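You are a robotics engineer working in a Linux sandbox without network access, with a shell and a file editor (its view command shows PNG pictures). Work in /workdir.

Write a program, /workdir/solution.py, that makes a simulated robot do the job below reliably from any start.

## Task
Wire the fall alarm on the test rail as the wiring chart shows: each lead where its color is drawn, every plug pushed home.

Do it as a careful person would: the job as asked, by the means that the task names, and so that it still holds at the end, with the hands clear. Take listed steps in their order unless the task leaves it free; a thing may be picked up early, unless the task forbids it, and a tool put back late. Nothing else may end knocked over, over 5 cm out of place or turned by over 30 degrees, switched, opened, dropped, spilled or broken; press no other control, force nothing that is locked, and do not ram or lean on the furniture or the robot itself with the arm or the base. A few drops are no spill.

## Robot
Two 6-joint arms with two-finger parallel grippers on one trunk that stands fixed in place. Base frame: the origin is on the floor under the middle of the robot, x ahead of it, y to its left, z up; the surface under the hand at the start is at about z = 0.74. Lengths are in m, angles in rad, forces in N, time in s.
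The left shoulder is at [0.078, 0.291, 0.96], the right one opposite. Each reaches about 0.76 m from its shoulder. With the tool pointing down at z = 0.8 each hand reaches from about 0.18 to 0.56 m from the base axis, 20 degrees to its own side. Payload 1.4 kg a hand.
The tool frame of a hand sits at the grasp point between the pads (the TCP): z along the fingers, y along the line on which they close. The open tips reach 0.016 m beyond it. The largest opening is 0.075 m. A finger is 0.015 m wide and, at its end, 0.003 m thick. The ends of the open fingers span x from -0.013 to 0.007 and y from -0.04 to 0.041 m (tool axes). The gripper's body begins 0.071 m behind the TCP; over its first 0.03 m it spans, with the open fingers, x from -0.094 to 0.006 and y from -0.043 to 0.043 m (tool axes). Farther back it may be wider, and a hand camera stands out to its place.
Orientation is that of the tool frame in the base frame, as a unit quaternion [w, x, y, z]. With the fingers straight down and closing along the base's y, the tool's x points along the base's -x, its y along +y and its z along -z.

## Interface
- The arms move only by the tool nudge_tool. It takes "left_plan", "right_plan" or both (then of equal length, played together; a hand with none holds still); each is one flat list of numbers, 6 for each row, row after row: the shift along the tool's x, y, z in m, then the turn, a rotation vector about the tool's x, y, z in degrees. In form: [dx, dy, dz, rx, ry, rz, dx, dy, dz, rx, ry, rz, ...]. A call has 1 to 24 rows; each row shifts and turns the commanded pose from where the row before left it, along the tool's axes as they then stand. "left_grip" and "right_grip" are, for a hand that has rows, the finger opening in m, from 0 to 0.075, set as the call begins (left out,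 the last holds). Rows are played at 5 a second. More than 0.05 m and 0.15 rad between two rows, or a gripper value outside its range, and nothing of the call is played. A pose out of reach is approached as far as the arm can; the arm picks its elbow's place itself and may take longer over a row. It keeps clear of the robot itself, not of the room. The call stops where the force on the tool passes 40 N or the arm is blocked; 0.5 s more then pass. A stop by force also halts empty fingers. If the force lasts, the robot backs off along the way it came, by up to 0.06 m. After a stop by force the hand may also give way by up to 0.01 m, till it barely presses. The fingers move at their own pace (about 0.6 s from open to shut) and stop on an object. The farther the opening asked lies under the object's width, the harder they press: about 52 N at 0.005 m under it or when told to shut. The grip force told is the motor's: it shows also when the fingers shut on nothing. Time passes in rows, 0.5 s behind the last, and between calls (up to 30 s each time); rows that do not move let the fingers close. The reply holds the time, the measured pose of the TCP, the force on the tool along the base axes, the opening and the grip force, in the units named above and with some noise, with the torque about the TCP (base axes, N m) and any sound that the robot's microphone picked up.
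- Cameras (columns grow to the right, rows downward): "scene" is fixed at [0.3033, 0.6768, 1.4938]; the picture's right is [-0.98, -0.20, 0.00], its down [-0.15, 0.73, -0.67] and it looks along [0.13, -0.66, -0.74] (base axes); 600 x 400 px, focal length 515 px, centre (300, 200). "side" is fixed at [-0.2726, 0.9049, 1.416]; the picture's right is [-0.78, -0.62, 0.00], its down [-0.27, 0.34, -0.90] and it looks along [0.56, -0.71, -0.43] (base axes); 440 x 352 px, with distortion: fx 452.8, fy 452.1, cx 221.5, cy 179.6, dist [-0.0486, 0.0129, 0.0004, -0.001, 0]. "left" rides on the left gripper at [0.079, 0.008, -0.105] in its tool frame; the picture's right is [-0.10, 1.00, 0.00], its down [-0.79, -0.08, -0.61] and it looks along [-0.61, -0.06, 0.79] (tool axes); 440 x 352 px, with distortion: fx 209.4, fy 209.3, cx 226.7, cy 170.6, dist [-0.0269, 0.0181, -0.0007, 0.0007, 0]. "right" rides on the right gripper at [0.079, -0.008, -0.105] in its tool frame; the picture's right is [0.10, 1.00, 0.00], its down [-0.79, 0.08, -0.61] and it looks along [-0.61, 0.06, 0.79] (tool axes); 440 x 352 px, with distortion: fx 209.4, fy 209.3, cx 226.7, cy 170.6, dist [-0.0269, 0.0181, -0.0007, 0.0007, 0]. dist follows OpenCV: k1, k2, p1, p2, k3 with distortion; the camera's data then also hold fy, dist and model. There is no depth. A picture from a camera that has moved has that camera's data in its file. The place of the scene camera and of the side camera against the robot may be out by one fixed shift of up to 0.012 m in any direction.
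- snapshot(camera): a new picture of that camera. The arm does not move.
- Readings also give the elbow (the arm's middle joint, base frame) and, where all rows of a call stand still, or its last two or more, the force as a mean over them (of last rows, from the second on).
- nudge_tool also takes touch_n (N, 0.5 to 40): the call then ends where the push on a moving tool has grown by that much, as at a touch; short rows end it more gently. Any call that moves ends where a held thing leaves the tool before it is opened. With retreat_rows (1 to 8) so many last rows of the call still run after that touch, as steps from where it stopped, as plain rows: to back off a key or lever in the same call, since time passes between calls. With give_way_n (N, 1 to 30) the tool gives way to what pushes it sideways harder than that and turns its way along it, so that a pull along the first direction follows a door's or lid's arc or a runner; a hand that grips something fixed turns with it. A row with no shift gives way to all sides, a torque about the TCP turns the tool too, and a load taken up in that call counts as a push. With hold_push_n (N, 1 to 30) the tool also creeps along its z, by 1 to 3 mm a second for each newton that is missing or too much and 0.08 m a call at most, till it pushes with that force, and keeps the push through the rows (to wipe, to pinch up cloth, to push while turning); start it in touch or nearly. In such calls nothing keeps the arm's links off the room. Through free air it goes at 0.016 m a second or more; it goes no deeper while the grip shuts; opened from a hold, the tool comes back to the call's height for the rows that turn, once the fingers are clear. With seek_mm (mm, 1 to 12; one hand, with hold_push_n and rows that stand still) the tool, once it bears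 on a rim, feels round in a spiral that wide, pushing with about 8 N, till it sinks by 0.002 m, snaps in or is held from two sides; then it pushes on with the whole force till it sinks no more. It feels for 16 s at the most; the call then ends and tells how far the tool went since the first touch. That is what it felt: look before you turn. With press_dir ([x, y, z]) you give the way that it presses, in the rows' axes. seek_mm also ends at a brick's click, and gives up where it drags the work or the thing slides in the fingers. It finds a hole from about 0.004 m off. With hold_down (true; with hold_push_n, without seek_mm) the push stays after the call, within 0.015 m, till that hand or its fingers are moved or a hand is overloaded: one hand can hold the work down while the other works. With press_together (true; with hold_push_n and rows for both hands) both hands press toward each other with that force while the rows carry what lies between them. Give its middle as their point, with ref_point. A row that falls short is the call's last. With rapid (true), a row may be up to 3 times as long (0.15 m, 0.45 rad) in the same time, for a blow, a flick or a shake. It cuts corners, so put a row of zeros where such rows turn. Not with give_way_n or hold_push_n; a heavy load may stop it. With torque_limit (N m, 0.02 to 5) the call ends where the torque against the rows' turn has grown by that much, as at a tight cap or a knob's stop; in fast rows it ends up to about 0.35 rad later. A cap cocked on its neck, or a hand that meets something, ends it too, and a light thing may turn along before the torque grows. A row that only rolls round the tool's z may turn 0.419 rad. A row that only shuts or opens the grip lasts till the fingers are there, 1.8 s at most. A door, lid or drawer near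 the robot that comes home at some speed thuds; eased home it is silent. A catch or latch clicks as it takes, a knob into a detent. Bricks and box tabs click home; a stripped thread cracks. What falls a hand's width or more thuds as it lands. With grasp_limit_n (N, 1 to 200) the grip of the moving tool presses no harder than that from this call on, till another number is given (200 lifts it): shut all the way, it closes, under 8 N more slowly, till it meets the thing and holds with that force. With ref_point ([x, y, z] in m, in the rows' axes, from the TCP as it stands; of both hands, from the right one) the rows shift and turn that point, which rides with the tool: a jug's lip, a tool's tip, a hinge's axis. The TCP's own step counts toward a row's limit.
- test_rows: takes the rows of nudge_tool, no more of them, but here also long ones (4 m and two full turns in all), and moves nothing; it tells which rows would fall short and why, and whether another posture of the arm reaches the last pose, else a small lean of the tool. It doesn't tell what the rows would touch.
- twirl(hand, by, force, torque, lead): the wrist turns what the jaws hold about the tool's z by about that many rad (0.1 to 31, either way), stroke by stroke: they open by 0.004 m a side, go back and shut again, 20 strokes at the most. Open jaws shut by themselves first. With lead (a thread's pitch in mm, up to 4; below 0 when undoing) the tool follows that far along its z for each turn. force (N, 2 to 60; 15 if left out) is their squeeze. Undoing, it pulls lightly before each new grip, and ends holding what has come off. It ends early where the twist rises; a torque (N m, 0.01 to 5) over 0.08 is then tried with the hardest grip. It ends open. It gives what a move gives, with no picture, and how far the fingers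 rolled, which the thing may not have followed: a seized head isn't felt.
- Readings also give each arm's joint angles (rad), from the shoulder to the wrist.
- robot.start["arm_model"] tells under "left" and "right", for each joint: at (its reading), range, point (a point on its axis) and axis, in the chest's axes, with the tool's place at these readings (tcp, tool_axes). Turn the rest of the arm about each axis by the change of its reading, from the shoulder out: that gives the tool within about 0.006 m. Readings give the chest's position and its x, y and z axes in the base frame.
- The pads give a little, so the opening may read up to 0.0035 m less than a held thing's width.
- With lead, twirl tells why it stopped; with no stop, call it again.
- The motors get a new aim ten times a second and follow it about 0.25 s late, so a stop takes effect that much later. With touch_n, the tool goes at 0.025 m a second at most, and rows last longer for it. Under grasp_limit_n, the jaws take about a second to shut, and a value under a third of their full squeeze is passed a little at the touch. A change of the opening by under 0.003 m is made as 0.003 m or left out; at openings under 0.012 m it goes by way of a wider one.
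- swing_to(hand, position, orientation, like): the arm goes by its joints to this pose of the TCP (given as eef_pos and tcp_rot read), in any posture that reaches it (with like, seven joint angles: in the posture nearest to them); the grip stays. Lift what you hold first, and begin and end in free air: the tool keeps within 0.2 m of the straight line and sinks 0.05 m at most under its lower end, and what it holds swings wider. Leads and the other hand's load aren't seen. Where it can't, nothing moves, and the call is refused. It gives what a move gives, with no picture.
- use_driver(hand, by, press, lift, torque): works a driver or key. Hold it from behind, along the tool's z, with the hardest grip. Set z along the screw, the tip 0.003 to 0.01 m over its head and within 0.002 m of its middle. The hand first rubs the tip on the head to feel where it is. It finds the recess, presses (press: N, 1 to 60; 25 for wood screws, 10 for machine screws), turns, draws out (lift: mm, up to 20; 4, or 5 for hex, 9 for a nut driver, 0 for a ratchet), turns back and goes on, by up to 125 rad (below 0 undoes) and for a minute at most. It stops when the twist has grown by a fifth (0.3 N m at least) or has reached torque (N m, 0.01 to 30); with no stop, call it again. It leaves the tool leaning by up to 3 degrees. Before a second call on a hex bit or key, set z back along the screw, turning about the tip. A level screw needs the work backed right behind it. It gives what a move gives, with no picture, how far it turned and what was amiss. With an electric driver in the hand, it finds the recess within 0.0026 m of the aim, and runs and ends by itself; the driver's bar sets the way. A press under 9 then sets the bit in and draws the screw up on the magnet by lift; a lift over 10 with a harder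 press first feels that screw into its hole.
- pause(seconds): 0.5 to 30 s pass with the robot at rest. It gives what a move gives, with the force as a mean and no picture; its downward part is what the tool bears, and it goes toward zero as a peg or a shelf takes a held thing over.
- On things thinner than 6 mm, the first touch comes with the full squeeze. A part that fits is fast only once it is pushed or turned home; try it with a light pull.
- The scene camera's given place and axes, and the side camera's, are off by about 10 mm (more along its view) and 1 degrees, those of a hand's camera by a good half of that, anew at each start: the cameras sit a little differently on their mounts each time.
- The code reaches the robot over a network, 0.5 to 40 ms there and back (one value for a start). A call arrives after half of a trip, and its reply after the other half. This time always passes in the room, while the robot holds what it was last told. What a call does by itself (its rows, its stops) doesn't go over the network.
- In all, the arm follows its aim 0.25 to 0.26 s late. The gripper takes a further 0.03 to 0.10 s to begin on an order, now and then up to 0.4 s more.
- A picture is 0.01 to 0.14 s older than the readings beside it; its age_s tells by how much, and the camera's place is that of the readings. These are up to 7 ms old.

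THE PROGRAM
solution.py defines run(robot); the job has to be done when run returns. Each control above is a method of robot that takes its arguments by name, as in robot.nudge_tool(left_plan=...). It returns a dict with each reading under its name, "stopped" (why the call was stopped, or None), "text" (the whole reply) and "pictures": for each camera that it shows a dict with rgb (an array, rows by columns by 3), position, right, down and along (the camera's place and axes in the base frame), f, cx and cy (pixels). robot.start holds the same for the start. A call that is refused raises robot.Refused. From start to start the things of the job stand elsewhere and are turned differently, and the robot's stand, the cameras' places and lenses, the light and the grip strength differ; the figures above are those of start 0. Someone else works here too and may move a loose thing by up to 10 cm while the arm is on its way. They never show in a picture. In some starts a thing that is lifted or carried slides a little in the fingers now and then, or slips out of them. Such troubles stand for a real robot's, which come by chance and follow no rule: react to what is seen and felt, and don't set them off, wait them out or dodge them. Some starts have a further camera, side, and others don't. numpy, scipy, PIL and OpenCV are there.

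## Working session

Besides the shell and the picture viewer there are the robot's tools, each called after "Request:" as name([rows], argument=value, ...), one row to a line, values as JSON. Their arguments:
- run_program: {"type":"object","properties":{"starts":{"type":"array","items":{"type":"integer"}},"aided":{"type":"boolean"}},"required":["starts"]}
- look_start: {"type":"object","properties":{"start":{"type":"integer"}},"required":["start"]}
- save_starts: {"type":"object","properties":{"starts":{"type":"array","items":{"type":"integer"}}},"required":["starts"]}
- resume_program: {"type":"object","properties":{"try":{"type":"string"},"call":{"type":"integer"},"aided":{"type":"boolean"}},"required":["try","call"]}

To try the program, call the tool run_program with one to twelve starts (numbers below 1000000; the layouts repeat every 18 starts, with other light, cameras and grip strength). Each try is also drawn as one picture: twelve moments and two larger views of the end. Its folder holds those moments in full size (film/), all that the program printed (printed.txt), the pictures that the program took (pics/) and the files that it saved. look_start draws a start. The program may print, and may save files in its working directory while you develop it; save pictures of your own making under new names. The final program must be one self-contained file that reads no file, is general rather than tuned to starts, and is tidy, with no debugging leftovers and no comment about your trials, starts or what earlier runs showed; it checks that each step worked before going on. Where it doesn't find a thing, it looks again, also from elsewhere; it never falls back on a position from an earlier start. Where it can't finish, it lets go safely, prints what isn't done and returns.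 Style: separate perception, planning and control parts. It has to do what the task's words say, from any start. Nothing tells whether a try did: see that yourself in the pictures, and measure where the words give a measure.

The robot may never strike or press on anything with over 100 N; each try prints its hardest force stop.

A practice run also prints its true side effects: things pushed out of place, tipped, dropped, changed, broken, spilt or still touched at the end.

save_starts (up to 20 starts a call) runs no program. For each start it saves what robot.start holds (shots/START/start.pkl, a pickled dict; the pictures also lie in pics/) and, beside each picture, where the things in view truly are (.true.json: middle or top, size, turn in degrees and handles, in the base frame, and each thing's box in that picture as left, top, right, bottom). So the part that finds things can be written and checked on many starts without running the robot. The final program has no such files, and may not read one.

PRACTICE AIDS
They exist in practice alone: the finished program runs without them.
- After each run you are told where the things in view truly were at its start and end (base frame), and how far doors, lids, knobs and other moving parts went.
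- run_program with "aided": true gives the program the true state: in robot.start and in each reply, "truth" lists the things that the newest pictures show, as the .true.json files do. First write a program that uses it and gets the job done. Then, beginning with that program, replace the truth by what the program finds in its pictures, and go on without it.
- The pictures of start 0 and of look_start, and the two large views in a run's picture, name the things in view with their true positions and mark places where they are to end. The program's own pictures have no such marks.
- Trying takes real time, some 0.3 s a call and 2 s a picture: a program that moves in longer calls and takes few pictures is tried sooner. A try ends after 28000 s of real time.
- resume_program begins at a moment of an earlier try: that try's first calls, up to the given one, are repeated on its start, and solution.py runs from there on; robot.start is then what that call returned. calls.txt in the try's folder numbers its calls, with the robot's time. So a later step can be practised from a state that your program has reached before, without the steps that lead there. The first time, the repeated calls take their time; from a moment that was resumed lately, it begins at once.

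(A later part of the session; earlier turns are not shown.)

```bash
cd /workdir; ls -la . src dev runs; cat src/p1_geometry.py
```

```text
.:
total 44
drwxr-xr-x  9 agent agent 4096 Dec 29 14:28 .
drwxr-xr-x 22 root  root  4096 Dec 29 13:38 ..
drwxr-xr-x  3 agent agent 4096 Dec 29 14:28 dev
drwxr-xr-x  2 agent agent 4096 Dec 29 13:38 pics
drwxr-xr-x  6 agent agent 4096 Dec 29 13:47 runs
drwxr-xr-x 20 agent agent 4096 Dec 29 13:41 shots
-rw-r--r--  1 agent agent 2007 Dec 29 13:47 solution.py
drwxr-xr-x  2 agent agent 4096 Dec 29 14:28 src
drwxr-xr-x  3 agent agent 4096 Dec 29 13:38 start0
drwxr-xr-x  2 agent agent 4096 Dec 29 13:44 v

dev:
total 100
drwxr-xr-x 3 agent agent  4096 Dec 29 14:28 .
drwxr-xr-x 9 agent agent  4096 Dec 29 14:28 ..
drwxr-xr-x 2 agent agent  4096 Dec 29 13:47 __pycache__
-rw-r--r-- 1 agent agent  2164 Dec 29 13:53 ba.py
-rw-r--r-- 1 agent agent  1635 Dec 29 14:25 ba2.py
-rw-r--r-- 1 agent agent  3619 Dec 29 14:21 base.py
-rwxr-xr-x 1 agent agent    52 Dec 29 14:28 build.sh
-rw-r--r-- 1 agent agent  2623 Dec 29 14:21 fingerfit.py
-rw-r--r-- 1 agent agent  1173 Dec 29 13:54 kerr.py
-rw-r--r-- 1 agent agent  2450 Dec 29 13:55 kfit.py
-rw-r--r-- 1 agent agent  2677 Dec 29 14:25 kfit2.py
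-rw-r--r-- 1 agent agent  5195 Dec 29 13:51 marks0.py
-rw-r--r-- 1 agent agent  1109 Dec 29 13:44 mont.py
-rw-r--r-- 1 agent agent   559 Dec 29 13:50 mosaic0.py
-rw-r--r-- 1 agent agent   464 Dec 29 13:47 rec.py
-rw-r--r-- 1 agent agent 31114 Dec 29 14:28 sol.py
-rw-r--r-- 1 agent agent  1612 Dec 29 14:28 t_calib.py

runs:
total 24
drwxr-xr-x 6 agent agent 4096 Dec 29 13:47 .
drwxr-xr-x 9 agent agent 4096 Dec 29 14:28 ..
drwxr-xr-x 4 agent agent 4096 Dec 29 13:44 002_start0
drwxr-xr-x 4 agent agent 4096 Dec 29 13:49 003_start0
drwxr-xr-x 4 agent agent 4096 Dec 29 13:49 003_start14
drwxr-xr-x 4 agent agent 4096 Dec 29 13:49 003_start3

src:
total 44
drwxr-xr-x 2 agent agent  4096 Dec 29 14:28 .
drwxr-xr-x 9 agent agent  4096 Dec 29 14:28 ..
-rw-r--r-- 1 agent agent 10145 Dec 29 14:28 p1_geometry.py
-rw-r--r-- 1 agent agent 20969 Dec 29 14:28 p2_perception.py
"""Wire the fall alarm on the test rail as its wiring chart shows.

The marks printed on the rail's units serve as a gauge: each picture of a hand camera that shows
some of them tells where that hand really is. Every plug is found on the table, picked up, measured
in the fingers, lined up with its socket, pushed home and checked.

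Parts: known shapes, geometry, perception, planning, control, the job.
"""
import itertools
from dataclasses import dataclass

import cv2
import numpy as np

# ======================================================================================
# Known shapes (m)
# ======================================================================================

HANDS = ("left", "right")
TABLE_Z = 0.74

# Rail frame: origin in the middle of the row of sockets, x into the units, y to the left, z up.
SOCKET_HEIGHT = 0.035
SOCKET_Y = np.array([365, 270, 156, 110, 64, -64, -110, -156, -280, -405]) / 1000
# Units: middle y, width, top.
UNITS = np.array([[365, 70, 52], [270, 70, 52], [110, 156, 82], [-110, 156, 82],
                  [-280, 80, 52], [-405, 90, 52]]) / 1000
# Dark marks on the units' fronts: y, z, half width, half height. The sockets come first.
MARKS = np.vstack([
    [[y, 0, 0.0035, 0.0035] for y in SOCKET_Y],
    np.array([
        [366.0, 41.3, 10.2, 3.8], [365.1, 30.1, 20.7, 3.8], [365.8, 16.3, 11.2, 4.1],
        [269.3, 41.3, 17.6, 3.8], [270.3, 30.0, 20.7, 3.8], [270.8, 16.3, 11.2, 4.1],
        [156.5, 67.6, 21.0, 6.6], [86.3, 68.2, 41.1, 6.6], [109.6, 43.6, 48.0, 9.2],
        [157.1, 16.1, 11.2, 4.1], [108.8, 16.2, 18.4, 4.1], [65.4, 15.5, 14.8, 4.1],
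        [-85.8, 68.1, 44.2, 6.9], [-154.8, 68.4, 20.7, 6.9], [-110.7, 44.0, 33.5, 10.0],
        [-63.6, 15.9, 12.0, 4.1], [-111.2, 16.1, 16.6, 4.1], [-156.7, 16.3, 19.2, 4.1],
        [-279.9, 41.3, 17.1, 4.1], [-279.7, 30.0, 17.1, 4.1], [-278.4, 15.9, 19.7, 4.1],
        [-404.2, 41.4, 26.1, 4.1], [-404.2, 30.1, 16.1, 4.1], [-404.3, 16.2, 13.0, 4.1],
    ]) / 1000])
PRINT_DEPTH = 0.0005            # the print lies this far behind the sockets' mouths

# Plug frame: origin in the middle of the body, x along the pin.
BODY_LENGTH, BODY_WIDTH, BODY_EDGE = 0.030, 0.015, 0.002
TAIL_LENGTH, TAIL_RADII = 0.010, (0.0042, 0.0025)
PIN_RADIUS = 0.0032
PIN_LENGTH = {"blue": 0.030, "green": 0.030, "yellow": 0.030, "red": 0.030, "black": 0.010}
HUES = {"blue": (45, 100, 190), "green": (45, 135, 60), "yellow": (230, 195, 40), "red": (200, 40, 38)}

# Sections of a finger in the tool frame: z, near x, far x, thickness.
FINGER = np.array([[16, 6.0, -6, 2.7], [-8, 6.4, -24, 6.9], [-43, 6.7, -51, 21], [-56, 6.8, -90, 25.5]]) / 1000
FINGER_TIP = np.array([0, 0, 0.016])
WIDE_OPEN = 0.075


# ======================================================================================
# Geometry
# ======================================================================================

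def turn(vector):
    """Rotation matrix of a rotation vector."""
    return cv2.Rodrigues(np.asarray(vector, float))[0]


def turn_vector(rotation):
    """Rotation vector of a rotation matrix."""
    axis = (rotation - rotation.T)[[2, 0, 1], [1, 2, 0]] / 2
    sine, cosine = np.linalg.norm(axis), (np.trace(rotation) - 1) / 2
    if sine > 1e-6:
        return axis * np.arctan2(sine, cosine) / sine
    return axis if cosine > 0 else cv2.Rodrigues(rotation)[0].ravel()


def pose(rotation=None, position=(0, 0, 0)):
    matrix = np.eye(4)
    if rotation is not None:
        matrix[:3, :3] = rotation
    matrix[:3, 3] = position
    return matrix


def shift(*position):
    return pose(None, position)


def spin(x=0.0, y=0.0, z=0.0):
    """Pose turned about z, then the new y, then the new x (degrees)."""
    x, y, z = np.radians([x, y, z])
    return pose(turn([0, 0, z]) @ turn([0, y, 0]) @ turn([x, 0, 0]))


def step(six):
    """Pose of a shift and a rotation vector."""
    return pose(turn(six[3:]), six[:3])


def inverse(matrix):
    return pose(matrix[:3, :3].T, -matrix[:3, :3].T @ matrix[:3, 3])


def difference(start, end):
    """The step, in the axes of start, that leads from start to end."""
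    change = inverse(start) @ end
    return np.r_[change[:3, 3], turn_vector(change[:3, :3])]


def place(matrix, points):
    return np.asarray(points) @ matrix[:3, :3].T + matrix[:3, 3]


def heading(matrix):
    """Direction of the x axis on the table, in degrees."""
    return np.degrees(np.arctan2(matrix[1, 0], matrix[0, 0]))


def wrap(degrees):
    return (degrees + 180) % 360 - 180


def squared_up(columns):
    left, _, right = np.linalg.svd(np.array(columns, float).T)
    return left @ right


def quaternion_turn(quaternion):
    w, vector = quaternion[0], np.array(quaternion[1:], float)
    sine = np.linalg.norm(vector)
    return turn(vector * 2 * np.arctan2(sine, w) / max(sine, 1e-12))


def jacobian(function, x, value, size=1e-5):
    return np.array([(function(x + size * unit) - value) / size for unit in np.eye(len(x))]).T


def fit(residuals, start, mean, covariance, rounds=6, outlier=2.0):
    """Robust least squares under a Gaussian prior; gives the estimate and its covariance."""
    x, prior = np.array(start, float), np.linalg.inv(covariance)
    for _ in range(rounds):
        value = residuals(x)
        slope = jacobian(residuals, x, value)
        weighted = slope.T / (1 + (value / outlier) ** 2)
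        covariance = np.linalg.inv(weighted @ slope + prior)
        change = covariance @ (weighted @ value + prior @ (x - mean))
        x -= change
        if np.abs(change).max() < 2e-5:
            break
    return x, covariance


class Chain:
    """Kinematics of one arm, as its motors tell them."""

    JOINTS = [0, 1, 3, 4, 5, 6]
    LINK_MASSES = np.array([1.2, 1.0, 0.45, 0.4, 0.75])

    def __init__(self, start, hand):
        model = start["arm_model"][hand]
        chest = pose(squared_up(start["chest axes"]), start["chest position"])
        self.zero = np.array(model["at"])[self.JOINTS]
        self.low, self.high = np.array(model["range"])[self.JOINTS].T
        self.points = place(chest, np.array(model["point"])[self.JOINTS])
        axes = np.array(model["axis"])[self.JOINTS] @ chest[:3, :3].T
        self.axes = axes / np.linalg.norm(axes, axis=1, keepdims=True)
        self.tool = chest @ pose(squared_up(model["tool_axes"]), model["tcp"])

    def walk(self, joints):
        """Tool pose, and a point and the direction of each joint's axis."""
        rotation, origin = np.eye(3), np.zeros(3)
        points, axes = np.empty((6, 3)), np.empty((6, 3))
        for i, angle in enumerate(joints - self.zero):
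            points[i], axes[i] = rotation @ self.points[i] + origin, rotation @ self.axes[i]
            rotation = rotation @ turn(self.axes[i] * angle)
            origin = points[i] - rotation @ self.points[i]
        return pose(rotation, origin) @ self.tool, points, axes

    def forward(self, joints):
        return self.walk(joints)[0]

    def slopes(self, joints):
        """Tool pose and its Jacobian in base axes."""
        tool, points, axes = self.walk(joints)
        return tool, np.vstack([np.cross(axes, tool[:3, 3] - points).T, axes.T])

    def solve(self, goal, joints, margin=0.0):
        """Joint angles for a tool pose, sought from the given ones, and whether they reach it."""
        scale = np.array([1, 1, 1, 0.2, 0.2, 0.2])
        for _ in range(25):
            tool, slope = self.slopes(joints)
            error = scale * np.r_[goal[:3, 3] - tool[:3, 3], turn_vector(goal[:3, :3] @ tool[:3, :3].T)]
            if np.linalg.norm(error) < 2e-5:
                break
            slope *= scale[:, None]
            change = np.linalg.solve(slope.T @ slope + 2e-5 * np.eye(6), slope.T @ error)
            change *= min(1.0, 0.5 / np.abs(change).max())
            before, joints = joints, np.clip(joints + change, self.low + margin, self.high - margin)
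            if np.abs(joints - before).max() < 1e-4:
                break
        return joints, np.linalg.norm(error) < 5e-4

    def weight_torques(self, joints):
        tool, points, axes = self.walk(joints)
        middles = np.array([(points[1] + points[2]) / 2, (points[2] + points[3]) / 2, points[4], points[5],
                            place(tool, [-0.035, 0, -0.11])])
        levers = np.array([self.LINK_MASSES[max(i - 1, 0):] @ (middles[max(i - 1, 0):] - points[i])
                           for i in range(6)])
        return 9.81 * (axes[:, 1] * levers[:, 0] - axes[:, 0] * levers[:, 1])


def ring(x, radius, count=8):
    angles = np.arange(count) * 2 * np.pi / count
    return np.c_[np.full(count, x), radius * np.cos(angles), radius * np.sin(angles)]


def corners(low, high):
    return np.array(list(itertools.product(*zip(low, high))), float)


def plug_parts():
    """The coloured parts of a plug, each as the corners of a convex solid: body and tail."""
    half = np.array([BODY_LENGTH, BODY_WIDTH, BODY_WIDTH]) / 2
    cuts = 0.6 * BODY_EDGE * (1 - np.eye(3))
    body = np.vstack([corners(cut - half, half - cut) for cut in cuts])
    tail = np.vstack([ring(-half[0], TAIL_RADII[0]), ring(-half[0] - TAIL_LENGTH, TAIL_RADII[1])])
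    return [body, tail]


def pin_part(colour):
    return np.vstack([ring(BODY_LENGTH / 2 + x, PIN_RADIUS) for x in (0, PIN_LENGTH[colour])])


def finger_parts(opening, sides=(1, -1)):
    """The fingers as convex solids in the tool frame."""
    parts = []
    for side in sides:
        inner = opening / 2
        sections = [np.array([[near, side * inner, z], [far, side * inner, z],
                              [near, side * (inner + thick), z], [far, side * (inner + min(thick, 0.004)), z]])
                    for z, near, far, thick in FINGER]
        parts += [np.vstack(pair) for pair in zip(sections, sections[1:])]
    return parts


def palm_parts(opening):
    """What lies behind the fingers: their feet, the slide and the motor."""
    reach = opening / 2 + 0.03
    return [corners([-0.094, -reach, -0.072], [0.010, reach, -0.052]),
            corners([-0.098, -0.046, -0.092], [0.012, 0.046, -0.056]),
            corners([-0.098, -0.035, -0.20], [-0.008, 0.035, -0.09])]
```

```bash
cd /workdir; cat src/p2_perception.py; cat dev/t_calib.py; cat dev/rec.py; cat dev/build.sh
```

```text
# ======================================================================================
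# Perception
# ======================================================================================

class View:
    """One picture of a hand camera. Its pose is the best estimate of where that camera truly was."""

    def __init__(self, hand, picture, opening):
        self.hand, self.opening = hand, opening
        self.rgb = np.asarray(picture["rgb"], np.float32)
        self.grey = np.ascontiguousarray(self.rgb[..., 1])
        self.read_pose = pose(squared_up([picture[k] for k in ("right", "down", "along")]), picture["position"])
        self.focal = np.array([picture["f"], picture.get("fy", picture["f"])], float)
        self.centre = np.array([picture["cx"], picture["cy"]], float) - 0.5
        self.bend = np.array(picture.get("dist", np.zeros(5)), float)
        self.size = np.array(self.grey.shape[::-1])
        self.pose = self.read_pose
        self.tool = None
        self.marks = {}
        self.covers = {}

    def project(self, points, camera=None):
        """Pixels of points; those beside or behind the camera land far outside the picture."""
        camera = self.pose if camera is None else camera
        local = (np.asarray(points) - camera[:3, 3]) @ camera[:3, :3]
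        x, y = np.moveaxis(local[..., :2] / np.maximum(local[..., 2:], 1e-3), -1, 0)
        square = np.minimum(x * x + y * y, 2.5)
        k1, k2, p1, p2, k3 = self.bend
        gain = 1 + square * (k1 + square * (k2 + square * k3))
        skew = 2 * np.clip(x * y, -2, 2)
        bent = np.stack([x * gain + p1 * skew + p2 * (square + 2 * np.minimum(x * x, 2.5)),
                         y * gain + p2 * skew + p1 * (square + 2 * np.minimum(y * y, 2.5))], -1)
        return bent * self.focal + self.centre

    def inside(self, pixels, border=1):
        return ((pixels >= border) & (pixels <= self.size - 1 - border)).all(-1)

    def sample(self, image, points, camera=None):
        """The image's values at a 2-d grid of points, and which of these are in the picture."""
        pixels = self.project(points, camera).astype(np.float32)
        return cv2.remap(image, pixels[..., 0], pixels[..., 1], cv2.INTER_LINEAR), self.inside(pixels)

    def shadow(self, parts, frame, grow=0):
        """Mask of the pixels that convex solids, given in a frame, cover."""
        mask = np.zeros(self.grey.shape, np.uint8)
        for part in parts:
            outline = cv2.convexHull(np.round(self.project(place(frame, part)) * 8).astype(np.int32))
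            cv2.fillConvexPoly(mask, outline, 1, shift=3)
        return (cv2.dilate(mask, disc(grow)) if grow else mask) > 0

    def gripper_mask(self, grow=2):
        return (self.shadow(finger_parts(self.opening), self.tool, grow)
                | self.shadow(palm_parts(self.opening), self.tool, 5))

    def coverage(self, parts, frame, pixels, blur, camera=None):
        """How much of each pixel convex solids cover, with soft edges."""
        distance = np.min([outline_distance(self.project(place(frame, part), camera), pixels)
                           for part in parts], axis=0)
        return 0.5 - 0.5 * np.tanh(distance / blur)

    def balanced(self):
        """The picture with the table's grey as 1 in all three colours."""
        if "balanced" not in self.covers:
            pixels = self.rgb[::3, ::3].reshape(-1, 3)
            light = pixels.mean(1)
            plain = pixels[(np.ptp(pixels, axis=1) < 0.3 * light) & (light > 0.6 * np.percentile(light, 90))]
            top = self.rgb[:self.size[1] // 2:3, ::3].reshape(-1, 3)
            tint = np.median(top / np.maximum(top.mean(1, keepdims=True), 1), axis=0)
            self.covers["balanced"] = self.rgb / (tint * np.median(plain.mean(1))).astype(np.float32)
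        return self.covers["balanced"]

    def cover(self, colour):
        """How much of each pixel a lead of this colour covers (0 to 1)."""
        if colour not in self.covers:
            self.covers[colour] = dark_cover(self.balanced()) if colour == "black" \
                else colour_cover(self.balanced(), HUES[colour])
        return self.covers[colour]


def disc(radius):
    return cv2.getStructuringElement(cv2.MORPH_ELLIPSE, (2 * radius + 1,) * 2)


def outline_distance(points, pixels):
    """Signed distance of pixels from the convex outline of points; below zero inside."""
    outline = points[cv2.convexHull(points.astype(np.float32), returnPoints=False)[:, 0]]
    edges = np.roll(outline, -1, 0) - outline
    normals = edges[:, ::-1] * [1, -1] / np.maximum(np.hypot(*edges.T), 1e-9)[:, None]
    return (pixels @ normals.T - (outline * normals).sum(1)).max(1)


def colour_cover(image, hue):
    hue = np.array(hue, np.float32) - np.mean(hue, dtype=np.float32)
    hue /= np.linalg.norm(hue)
    light = image.mean(2)
    chroma = image - light[..., None]
    strength = chroma @ hue
    match = strength / np.maximum(np.linalg.norm(chroma, axis=2), 1e-3)
    core = (match > 0.93) & (strength > 0.09) & (strength > 0.36 * light)
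    full = cv2.dilate(strength * core, disc(2))
    cover = np.clip(strength / np.maximum(full, 1e-3), 0, 1) * (full > 0) * (match > 0.6)
    solid = cv2.morphologyEx((core | (cover > 0.5)).astype(np.uint8), cv2.MORPH_CLOSE, disc(1))
    return np.maximum(cover, cv2.erode(solid, disc(1))).astype(np.float32)


def dark_cover(image):
    light = image.max(2)
    core = (light < 0.45) & (np.ptp(image, axis=2) < 0.09)
    darkest = cv2.erode(np.where(core, light, 9).astype(np.float32), disc(2))
    ground = np.maximum(cv2.dilate(light, disc(3)), 0.6)
    cover = np.clip((ground - light) / np.maximum(ground - darkest, 0.1), 0, 1) * (darkest < 9)
    cover *= np.ptp(image, axis=2) < 0.14
    solid = cv2.morphologyEx((core | (cover > 0.5)).astype(np.uint8), cv2.MORPH_CLOSE, disc(1))
    return np.maximum(cover, cv2.erode(solid, disc(1))).astype(np.float32)


def pixels_of(mask):
    return np.argwhere(mask)[:, ::-1].astype(float)


# ---- the rail ------------------------------------------------------------------------

def front_grid(ys, zs):
    y, z = np.meshgrid(ys, zs)
    return np.stack([np.zeros_like(y), y, z], -1)


def rail_pattern(ys, zs):
    """What the units' fronts look like: above zero on the marks, below zero between them."""
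    _, y, z = np.moveaxis(front_grid(ys, zs), -1, 0)
    pattern, front = np.zeros(y.shape, np.float32), np.zeros(y.shape, bool)
    for middle, width, top in UNITS:
        front |= (abs(y - middle) < width / 2 - 0.005) & (z < top - 0.004)
    for index, (mark_y, mark_z, half_width, half_height) in enumerate(MARKS):
        weight = 3 if index < len(SOCKET_Y) else 1 if half_height < 0.006 else 0.5
        pattern[(abs(y - mark_y) < half_width) & (abs(z - mark_z) < half_height)] = weight
    return cv2.GaussianBlur((pattern - pattern[front].mean()) * front, (0, 0), 0.7)


def search_rail(view, camera, reach, distances, rolls, yaws):
    """The camera pose in the rail frame, near a guess, from which the fronts look most as they should."""
    cell = 0.002
    ys, zs = np.arange(0.41, -0.46, -cell), np.arange(0.085, -0.02, -cell)
    pattern = rail_pattern(ys, zs)
    across, up = (np.array(reach) / cell).astype(int)
    grid = front_grid(ys[0] + cell * (across - np.arange(len(ys) + 2 * across)),
                      zs[0] + cell * (up - np.arange(len(zs) + 2 * up)))
    grey = cv2.GaussianBlur(view.grey, (0, 0), 0.6)
    pivot = shift(*place(camera, [0, 0, 0.13]))
    found = []
    for distance, roll, yaw in itertools.product(distances, rolls, yaws):
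        guess = shift(distance, 0, 0) @ pivot @ spin(x=roll, z=yaw) @ inverse(pivot) @ camera
        image, seen = view.sample(grey, grid, guess)
        ground = cv2.morphologyEx(image, cv2.MORPH_CLOSE, np.ones((7, 7), np.uint8))
        dark = np.clip(1 - image / np.maximum(ground, 1), 0, 0.45) * (seen & (ground > 70))
        _, score, _, (column, row) = cv2.minMaxLoc(cv2.matchTemplate(dark, pattern, cv2.TM_CCORR))
        found.append((score, shift(0, (column - across) * cell, (row - up) * cell) @ guess))
    return max(found, key=lambda entry: entry[0])[1]


def measure_mark(view, camera, index, hidden):
    """Pixel of the middle of a mark near where it is expected, or None where it is not in plain sight."""
    y, z, half_width, half_height = MARKS[index]
    cell, socket = 0.0005, index < len(SOCKET_Y)
    margin = (0.004, 0.004) if socket else (0.0035, 0.0018 if half_height < 0.006 else 0.0025)
    ys, zs = (np.arange(-n, n + 1) * cell for n in np.round(np.add((half_width, half_height), margin) / cell))
    middle = np.array([y, z])
    for _ in range(5):
        grid = front_grid(middle[0] + ys, middle[1] + zs)
        image, seen = view.sample(view.grey, grid, camera)
        rim = np.r_[image[0], image[-1], image[:, 0], image[:, -1]]
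        ground = max(np.percentile(rim, 70), 1)
        dark = np.clip(0.9 - image / ground, 0, None)
        if not seen.all() or dark.sum() < 5:
            return None
        middle = middle + np.array([dark.sum(0) @ ys, dark.sum(1) @ zs]) / dark.sum()
    ink = dark.sum() * cell ** 2 / (4 * half_width * half_height)
    plain = np.percentile(rim, 2) > 0.75 * ground and not view.sample(hidden, grid, camera)[0].any()
    if plain and (0.2 if socket else 0.08) < ink < 0.7 and np.abs(middle - (y, z)).max() < 0.005:
        return view.project([0, *middle], camera)
    return None


def measure_marks(view, camera, hidden):
    hidden = hidden.astype(np.uint8)
    points = np.c_[np.zeros(len(MARKS)), MARKS[:, :2]]
    sight = points - camera[:3, 3]
    distance = np.linalg.norm(sight, axis=1)
    clear = view.inside(view.project(points, camera), 3) & (sight[:, 0] > 0.4 * distance) & (distance < 0.6)
    pixels = {index: measure_mark(view, camera, index, hidden) for index in np.flatnonzero(clear)}
    return {index: pixel for index, pixel in pixels.items() if pixel is not None}


def mark_errors(view, camera, marks):
    """How far the measured marks lie from where that camera would see them, in standard deviations."""
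    indices = np.array(list(marks))
    socket = indices < len(SOCKET_Y)
    points = np.c_[np.where(socket, 0, PRINT_DEPTH), MARKS[indices, :2]]
    spread = np.where(socket[:, None], [0.12, 0.12], [0.6, 0.18])
    return ((view.project(points, camera) - np.array(list(marks.values()))) / spread).ravel()


class Calibration:
    """Where the rail stands and how the true hands differ from their readings.

    The state holds the rail's place and heading and, for each arm, the joints' offsets, their sag
    under the arm's weight, the camera's turn on its mount and a small rest that fades as the arm moves.
    """

    SAG = np.radians([0, 0.07, -0.06, 0.55, 0.6, 0.6])
    REST = np.r_[[0.0007] * 3, np.radians([0.25] * 3)]
    ARM_SPREAD = np.r_[np.radians([1, 0.8, 0.8, 1.5, 2, 2.5]), np.radians([0.01, 0.03, 0.03, 0.15, 0.3, 0.3]),
                       np.radians([0.4] * 3), REST]

    def __init__(self, start, chains):
        self.chains = chains
        self.state = np.r_[0.5, 0, TABLE_Z + SOCKET_HEIGHT, 0, np.zeros(2 * len(self.ARM_SPREAD))]
        self.covariance = np.diag(np.r_[0.1, 0.1, 0.0005, 0.2, self.ARM_SPREAD, self.ARM_SPREAD] ** 2)
        self.read_mount, self.mount, self.last_joints = {}, {}, {}
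        for hand in HANDS:
            view = View(hand, start["pictures"][hand], WIDE_OPEN)
            tool = pose(quaternion_turn(start[f"{hand}_tcp_rot"]), start[f"{hand}_eef_pos"])
            self.mount[hand] = self.read_mount[hand] = inverse(tool) @ view.read_pose
            self.last_joints[hand] = chains[hand].zero

    def share(self, hand):
        """Indices of the state that bear on this hand: the rail's, then the arm's."""
        count = len(self.ARM_SPREAD)
        return np.r_[0:4, 4 + count * HANDS.index(hand) + np.arange(count)]

    def rail(self, values=None):
        values = self.state if values is None else values
        return pose(turn([0, 0, values[3]]), values[:3])

    def joint_errors(self, hand, joints, values):
        return values[4:10] + (self.SAG + values[10:16]) * self.chains[hand].weight_torques(joints)

    def tool(self, hand, joints, values=None):
        """True pose of the tool at these joint readings."""
        values = self.state[self.share(hand)] if values is None else values
        return self.chains[hand].forward(joints + self.joint_errors(hand, joints, values)) @ step(values[19:25])

    def camera_in_tool(self, hand, values=None):
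        values = self.state[self.share(hand)] if values is None else values
        return shift(*FINGER_TIP) @ pose(turn(values[16:19])) @ shift(*-FINGER_TIP) @ self.mount[hand]

    def joints_for(self, hand, tool, near, margin=0.0):
        """Joint readings at which the tool truly has this pose, and whether the arm reaches it."""
        values, chain = self.state[self.share(hand)], self.chains[hand]
        goal = tool @ inverse(step(values[19:25]))
        joints, reached = chain.solve(goal, near + self.joint_errors(hand, near, values))
        joints = joints - self.joint_errors(hand, joints - values[4:10], values)
        return joints, reached and (joints > chain.low + margin).all() and (joints < chain.high - margin).all()

    def find_mount(self, views):
        """Set where the camera sits on its hand from the outline of the open fingers in some pictures."""
        view, hand = views[0], views[0].hand
        grey = np.sort([v.grey for v in views], axis=0)[-2]
        darkest, lightest = cv2.erode(grey, disc(3)), cv2.dilate(grey, disc(3))
        level = 1.7 * np.median(grey[-40:, view.size[0] // 3:-view.size[0] // 3])
        cover = np.where(lightest - darkest > 45, (lightest - grey) / np.maximum(lightest - darkest, 1), grey < level)
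        view.tool = np.eye(4)
        view.pose = self.read_mount[hand]
        parts, x = finger_parts(view.opening), np.zeros(3)
        tips = view.shadow([corners([-0.012, -0.06, -0.022], [0.012, 0.06, 0.028])], view.tool, 8)
        for blur, stride in ((6, 5), (2.5, 3), (0.9, 1)):
            pixels = pixels_of(tips)[::stride]
            seen = cv2.GaussianBlur(cover.astype(np.float32), (0, 0), max(0.8 * blur - 0.7, 0.01))[tips][::stride]
            x, _ = fit(lambda x: (view.coverage(parts, view.tool, pixels, blur, shift(*x) @ view.pose) - seen) / 0.2,
                       x, np.zeros(3), np.eye(3) * 0.006 ** 2)
        self.mount[hand] = shift(*x) @ self.read_mount[hand]

    def fade(self, hand, joints):
        kept = 0.8 * np.exp(-np.linalg.norm(joints - self.last_joints[hand]) / 0.4)
        rest = self.share(hand)[19:]
        self.state[rest] *= kept
        self.covariance[rest] *= kept
        self.covariance[:, rest] *= kept
        self.covariance[rest, rest] += (1 - kept ** 2) * self.REST ** 2
        self.last_joints[hand] = joints

    def locate(self, view, joints, blockers=(), search=None):
        """Give the view its true pose and learn from the marks in it. Blockers: (parts, frame or None for the tool)."""
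        hand, share = view.hand, self.share(view.hand)
        joints = self.chains[hand].solve(view.read_pose @ inverse(self.read_mount[hand]), joints)[0]
        self.fade(hand, joints)
        mean, covariance = self.state[share], self.covariance[np.ix_(share, share)]

        def camera(values):
            return inverse(self.rail(values)) @ self.tool(hand, joints, values) @ self.camera_in_tool(hand, values)

        def settle(values):
            view.tool = self.tool(hand, joints, values)
            view.pose = view.tool @ self.camera_in_tool(hand, values)

        settle(mean)
        hidden = view.gripper_mask(1)
        for parts, frame in blockers:
            hidden |= view.shadow(parts, view.tool if frame is None else frame, 1)
        guess, values, view.marks = camera(mean), mean, {}
        if search:
            guess = search_rail(view, guess, **search)
            values, _ = fit(lambda v: difference(guess, camera(v)) / 0.002, mean, mean, covariance, outlier=99)
        for _ in range(3):
            marks = measure_marks(view, guess, hidden)
            if len(marks) < 3:
                return False
            values, narrowed = fit(lambda v: mark_errors(view, camera(v), marks), values, mean, covariance, 4)
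            before, guess = guess, camera(values)
            if np.abs(mark_errors(view, guess, marks) - mark_errors(view, before, marks)).max() < 4:
                break
        if np.percentile(np.abs(mark_errors(view, guess, marks)), 75) > 2.5 or (search and len(marks) < 8):
            return False
        gain = self.covariance[:, share] @ np.linalg.inv(covariance)
        self.state = self.state + gain @ (values - mean)
        self.covariance = self.covariance - gain @ (covariance - narrowed) @ gain.T
        view.marks = marks
        settle(values)
        return True


# ---- the plugs -----------------------------------------------------------------------

@dataclass
class Plug:
    colour: str
    pose: np.ndarray
    misfit: float = 0.0     # share of the outline's area that the picture contradicts
    range: float = 0.0      # distance from the camera that saw it


def fit_plug(view, colour, guess, spread, hidden, blurs=(2.0, 0.9)):
    """Move a plug's outline onto the picture; spread tells how far each of its six freedoms may go."""
    parts, cover, free = plug_parts(), view.cover(colour), np.flatnonzero(spread)
    x = np.zeros(len(free))

    def frame(x):
        six = np.zeros(6)
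        six[free] = x
        return guess @ step(six)

    for blur in blurs:
        near = view.shadow(parts, frame(x), int(2 * blur) + 1) & ~hidden
        if near.sum() < 20:
            return Plug(colour, guess, 9.0)
        pixels = pixels_of(near)
        seen = cv2.GaussianBlur(cover, (0, 0), max(0.8 * blur - 0.7, 0.01))[near]
        x, _ = fit(lambda x: (view.coverage(parts, frame(x), pixels, blur) - seen) / 0.3,
                   x, np.zeros(len(free)), np.diag(np.asarray(spread)[free] ** 2), 5)
    drawn = view.coverage(parts, frame(x), pixels, blur)
    misfit = ((drawn - seen) ** 2).sum() / max(drawn.sum(), 1)
    return Plug(colour, frame(x), misfit, np.linalg.norm(frame(x)[:3, 3] - view.pose[:3, 3]))


LYING_Z = TABLE_Z + BODY_WIDTH / 2
TABLE_X, TABLE_Y = np.arange(0.17, 0.58, 0.001), np.arange(-0.56, 0.56, 0.001)


def table_grid(height):
    x, y = np.meshgrid(TABLE_X, TABLE_Y, indexing="ij")
    return np.stack([x, y, np.full_like(x, height)], -1)


def find_lying_plugs(view, colour, rail, hidden):
    """The plugs of this colour that the view shows on the table in front of the rail."""
    grid = table_grid(LYING_Z)[::2, ::2]
    cover, seen = view.sample(view.cover(colour) * ~hidden, grid)
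    solid = (cover > 0.5) & seen & (place(inverse(rail), grid)[..., 0] < -0.002)
    depth = cv2.distanceTransform(solid.astype(np.uint8), cv2.DIST_L2, 5) * 0.002
    depth = cv2.GaussianBlur(depth, (0, 0), 1.5)
    plugs = []
    for _ in range(5):
        cell = np.unravel_index(depth.argmax(), depth.shape)
        if depth[cell] < 0.004:
            break
        plug = fit_lying_plug(view, colour, grid[cell], hidden)
        depth[np.linalg.norm(grid - grid[cell], axis=-1) < 0.012] = 0
        if plug.misfit < 0.2 and all(np.linalg.norm(difference(p.pose, plug.pose)[:3]) > 0.012 for p in plugs):
            plugs.append(plug)
            covered = view.shadow(plug_parts(), plug.pose, 1).astype(np.uint8)
            depth[view.sample(covered, grid)[0] > 0] = 0
    return plugs


def fit_lying_plug(view, colour, position, hidden):
    """The best plug near a place on the table, whichever way it points."""
    flat = [0.01, 0.01, 0, 0, 0, 0.5]
    guesses = [shift(*position) @ spin(z=angle) for angle in range(0, 180, 20)]
    near = view.shadow([corners([-0.02, -0.02, -0.008], [0.02, 0.02, 0.008])], guesses[0]) & ~hidden
    pixels, seen = pixels_of(near), view.cover(colour)[near]
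    if len(pixels) < 20:
        return Plug(colour, guesses[0], 9.0)
    guesses.sort(key=lambda g: ((view.coverage(plug_parts()[:1], g, pixels, 1.5) - seen) ** 2).sum())
    best = min((fit_plug(view, colour, guess, flat, hidden) for guess in guesses[:2]), key=lambda p: p.misfit)
    other = fit_plug(view, colour, best.pose @ spin(z=180), flat, hidden, blurs=(0.9,))
    return max((best, other), key=lambda plug: tail_evidence(view, plug, hidden) - 5 * plug.misfit)


def tail_evidence(view, plug, hidden):
    """How much more of the lead's colour shows behind a plug than before it (-1 to 1)."""
    along = BODY_LENGTH / 2 + np.arange(0.004, 0.0161, 0.002)
    shares = []
    for side in (-1, 1):
        points = place(plug.pose, np.c_[side * along, 0 * along, 0 * along])[None]
        cover, seen = view.sample(view.cover(plug.colour), points)
        seen &= view.sample(hidden.astype(np.uint8), points)[0] == 0
        shares.append(np.where(seen, cover, 0.5).mean())
    return shares[0] - shares[1]
import sys,time; sys.path.insert(0,'/workdir/dev')
from sol import *
import sol,pickle
np.set_printoptions(suppress=True,linewidth=220,precision=2)
OUT=[]
for run in (0,3,14):
    log=pickle.load(open(f'/workdir/runs/003_start{run}/log.pkl','rb')); st=log[0][2]
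    ch={h:Chain(st,h) for h in HANDS}; cal=Calibration(st,ch); V=[]; last=st
    for n,kw,r in log:
        if 'clock' in r: last=r
        if n=='snapshot':
            h=kw['camera']; v=View(h,r['pictures'][h],last[h+'_grip_width']); v.q=np.array(last[h+'_joint angles'])[Chain.JOINTS]; v.truth=r['truth']; V.append(v)
    line=''
    for k0 in (0,34):
        t=time.time(); cal.find_mount([V[k0+i] for i in (8,6,7,9)]); h=V[k0].hand; print(run,h,'mount',(cal.mount[h]-cal.read_mount[h])[:3,3]*1000,time.time()-t)
        for n,k in enumerate([8,6,7,9]+list(range(10,34))+[0,1,2,3,4,5]):
            v=V[k0+k]; t=time.time()
            s=dict(reach=(0.14,0.04),distances=np.arange(-0.06,0.061,0.01),rolls=(-4,-2,0,2,4),yaws=(-8,-4,0,4,8)) if n==0 else dict(reach=(0.02,0.02),distances=(-0.01,0,0.01),rolls=(-1.5,0,1.5),yaws=(0,)) if n<4 else None
            ok=cal.locate(v,v.q,search=s); v.ok=ok; line+=' %d:%d'%(k,len(v.marks))+('(%.1fs)'%(time.time()-t) if n in(0,1,5) else '')
            rest=cal.state[cal.share(h)][19:]; v.rest=rest.copy()
        print(line); line=''; print('  rail',cal.state[:3]*1000,np.degrees(cal.state[3]),'off',np.degrees(cal.state[cal.share(h)][4:19]),'rest rms',np.sqrt(np.mean([v.rest**2 for v in V[k0:k0+34]],0))*np.r_[[1000]*3,[57.3]*3])
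    OUT.append((run,cal,V))
pickle.dump(OUT,open('/tmp/cal.pkl','wb'))
"""dev only: wraps the robot and logs every call (pictures stay in pics/ too)."""
import pickle, time, numpy as np
class Rec:
    def __init__(s,robot):
        s._r=robot; s.start=robot.start; s.Refused=robot.Refused; s.log=[('start',{},robot.start)]
    def __getattr__(s,name):
        f=getattr(s._r,name)
        def g(**kw):
            r=f(**kw); s.log.append((name,kw,r)); return r
        return g
    def save(s): pickle.dump(s.log,open('log.pkl','wb'))
#!/bin/bash
cd /workdir; cat src/p*.py > dev/sol.py
```

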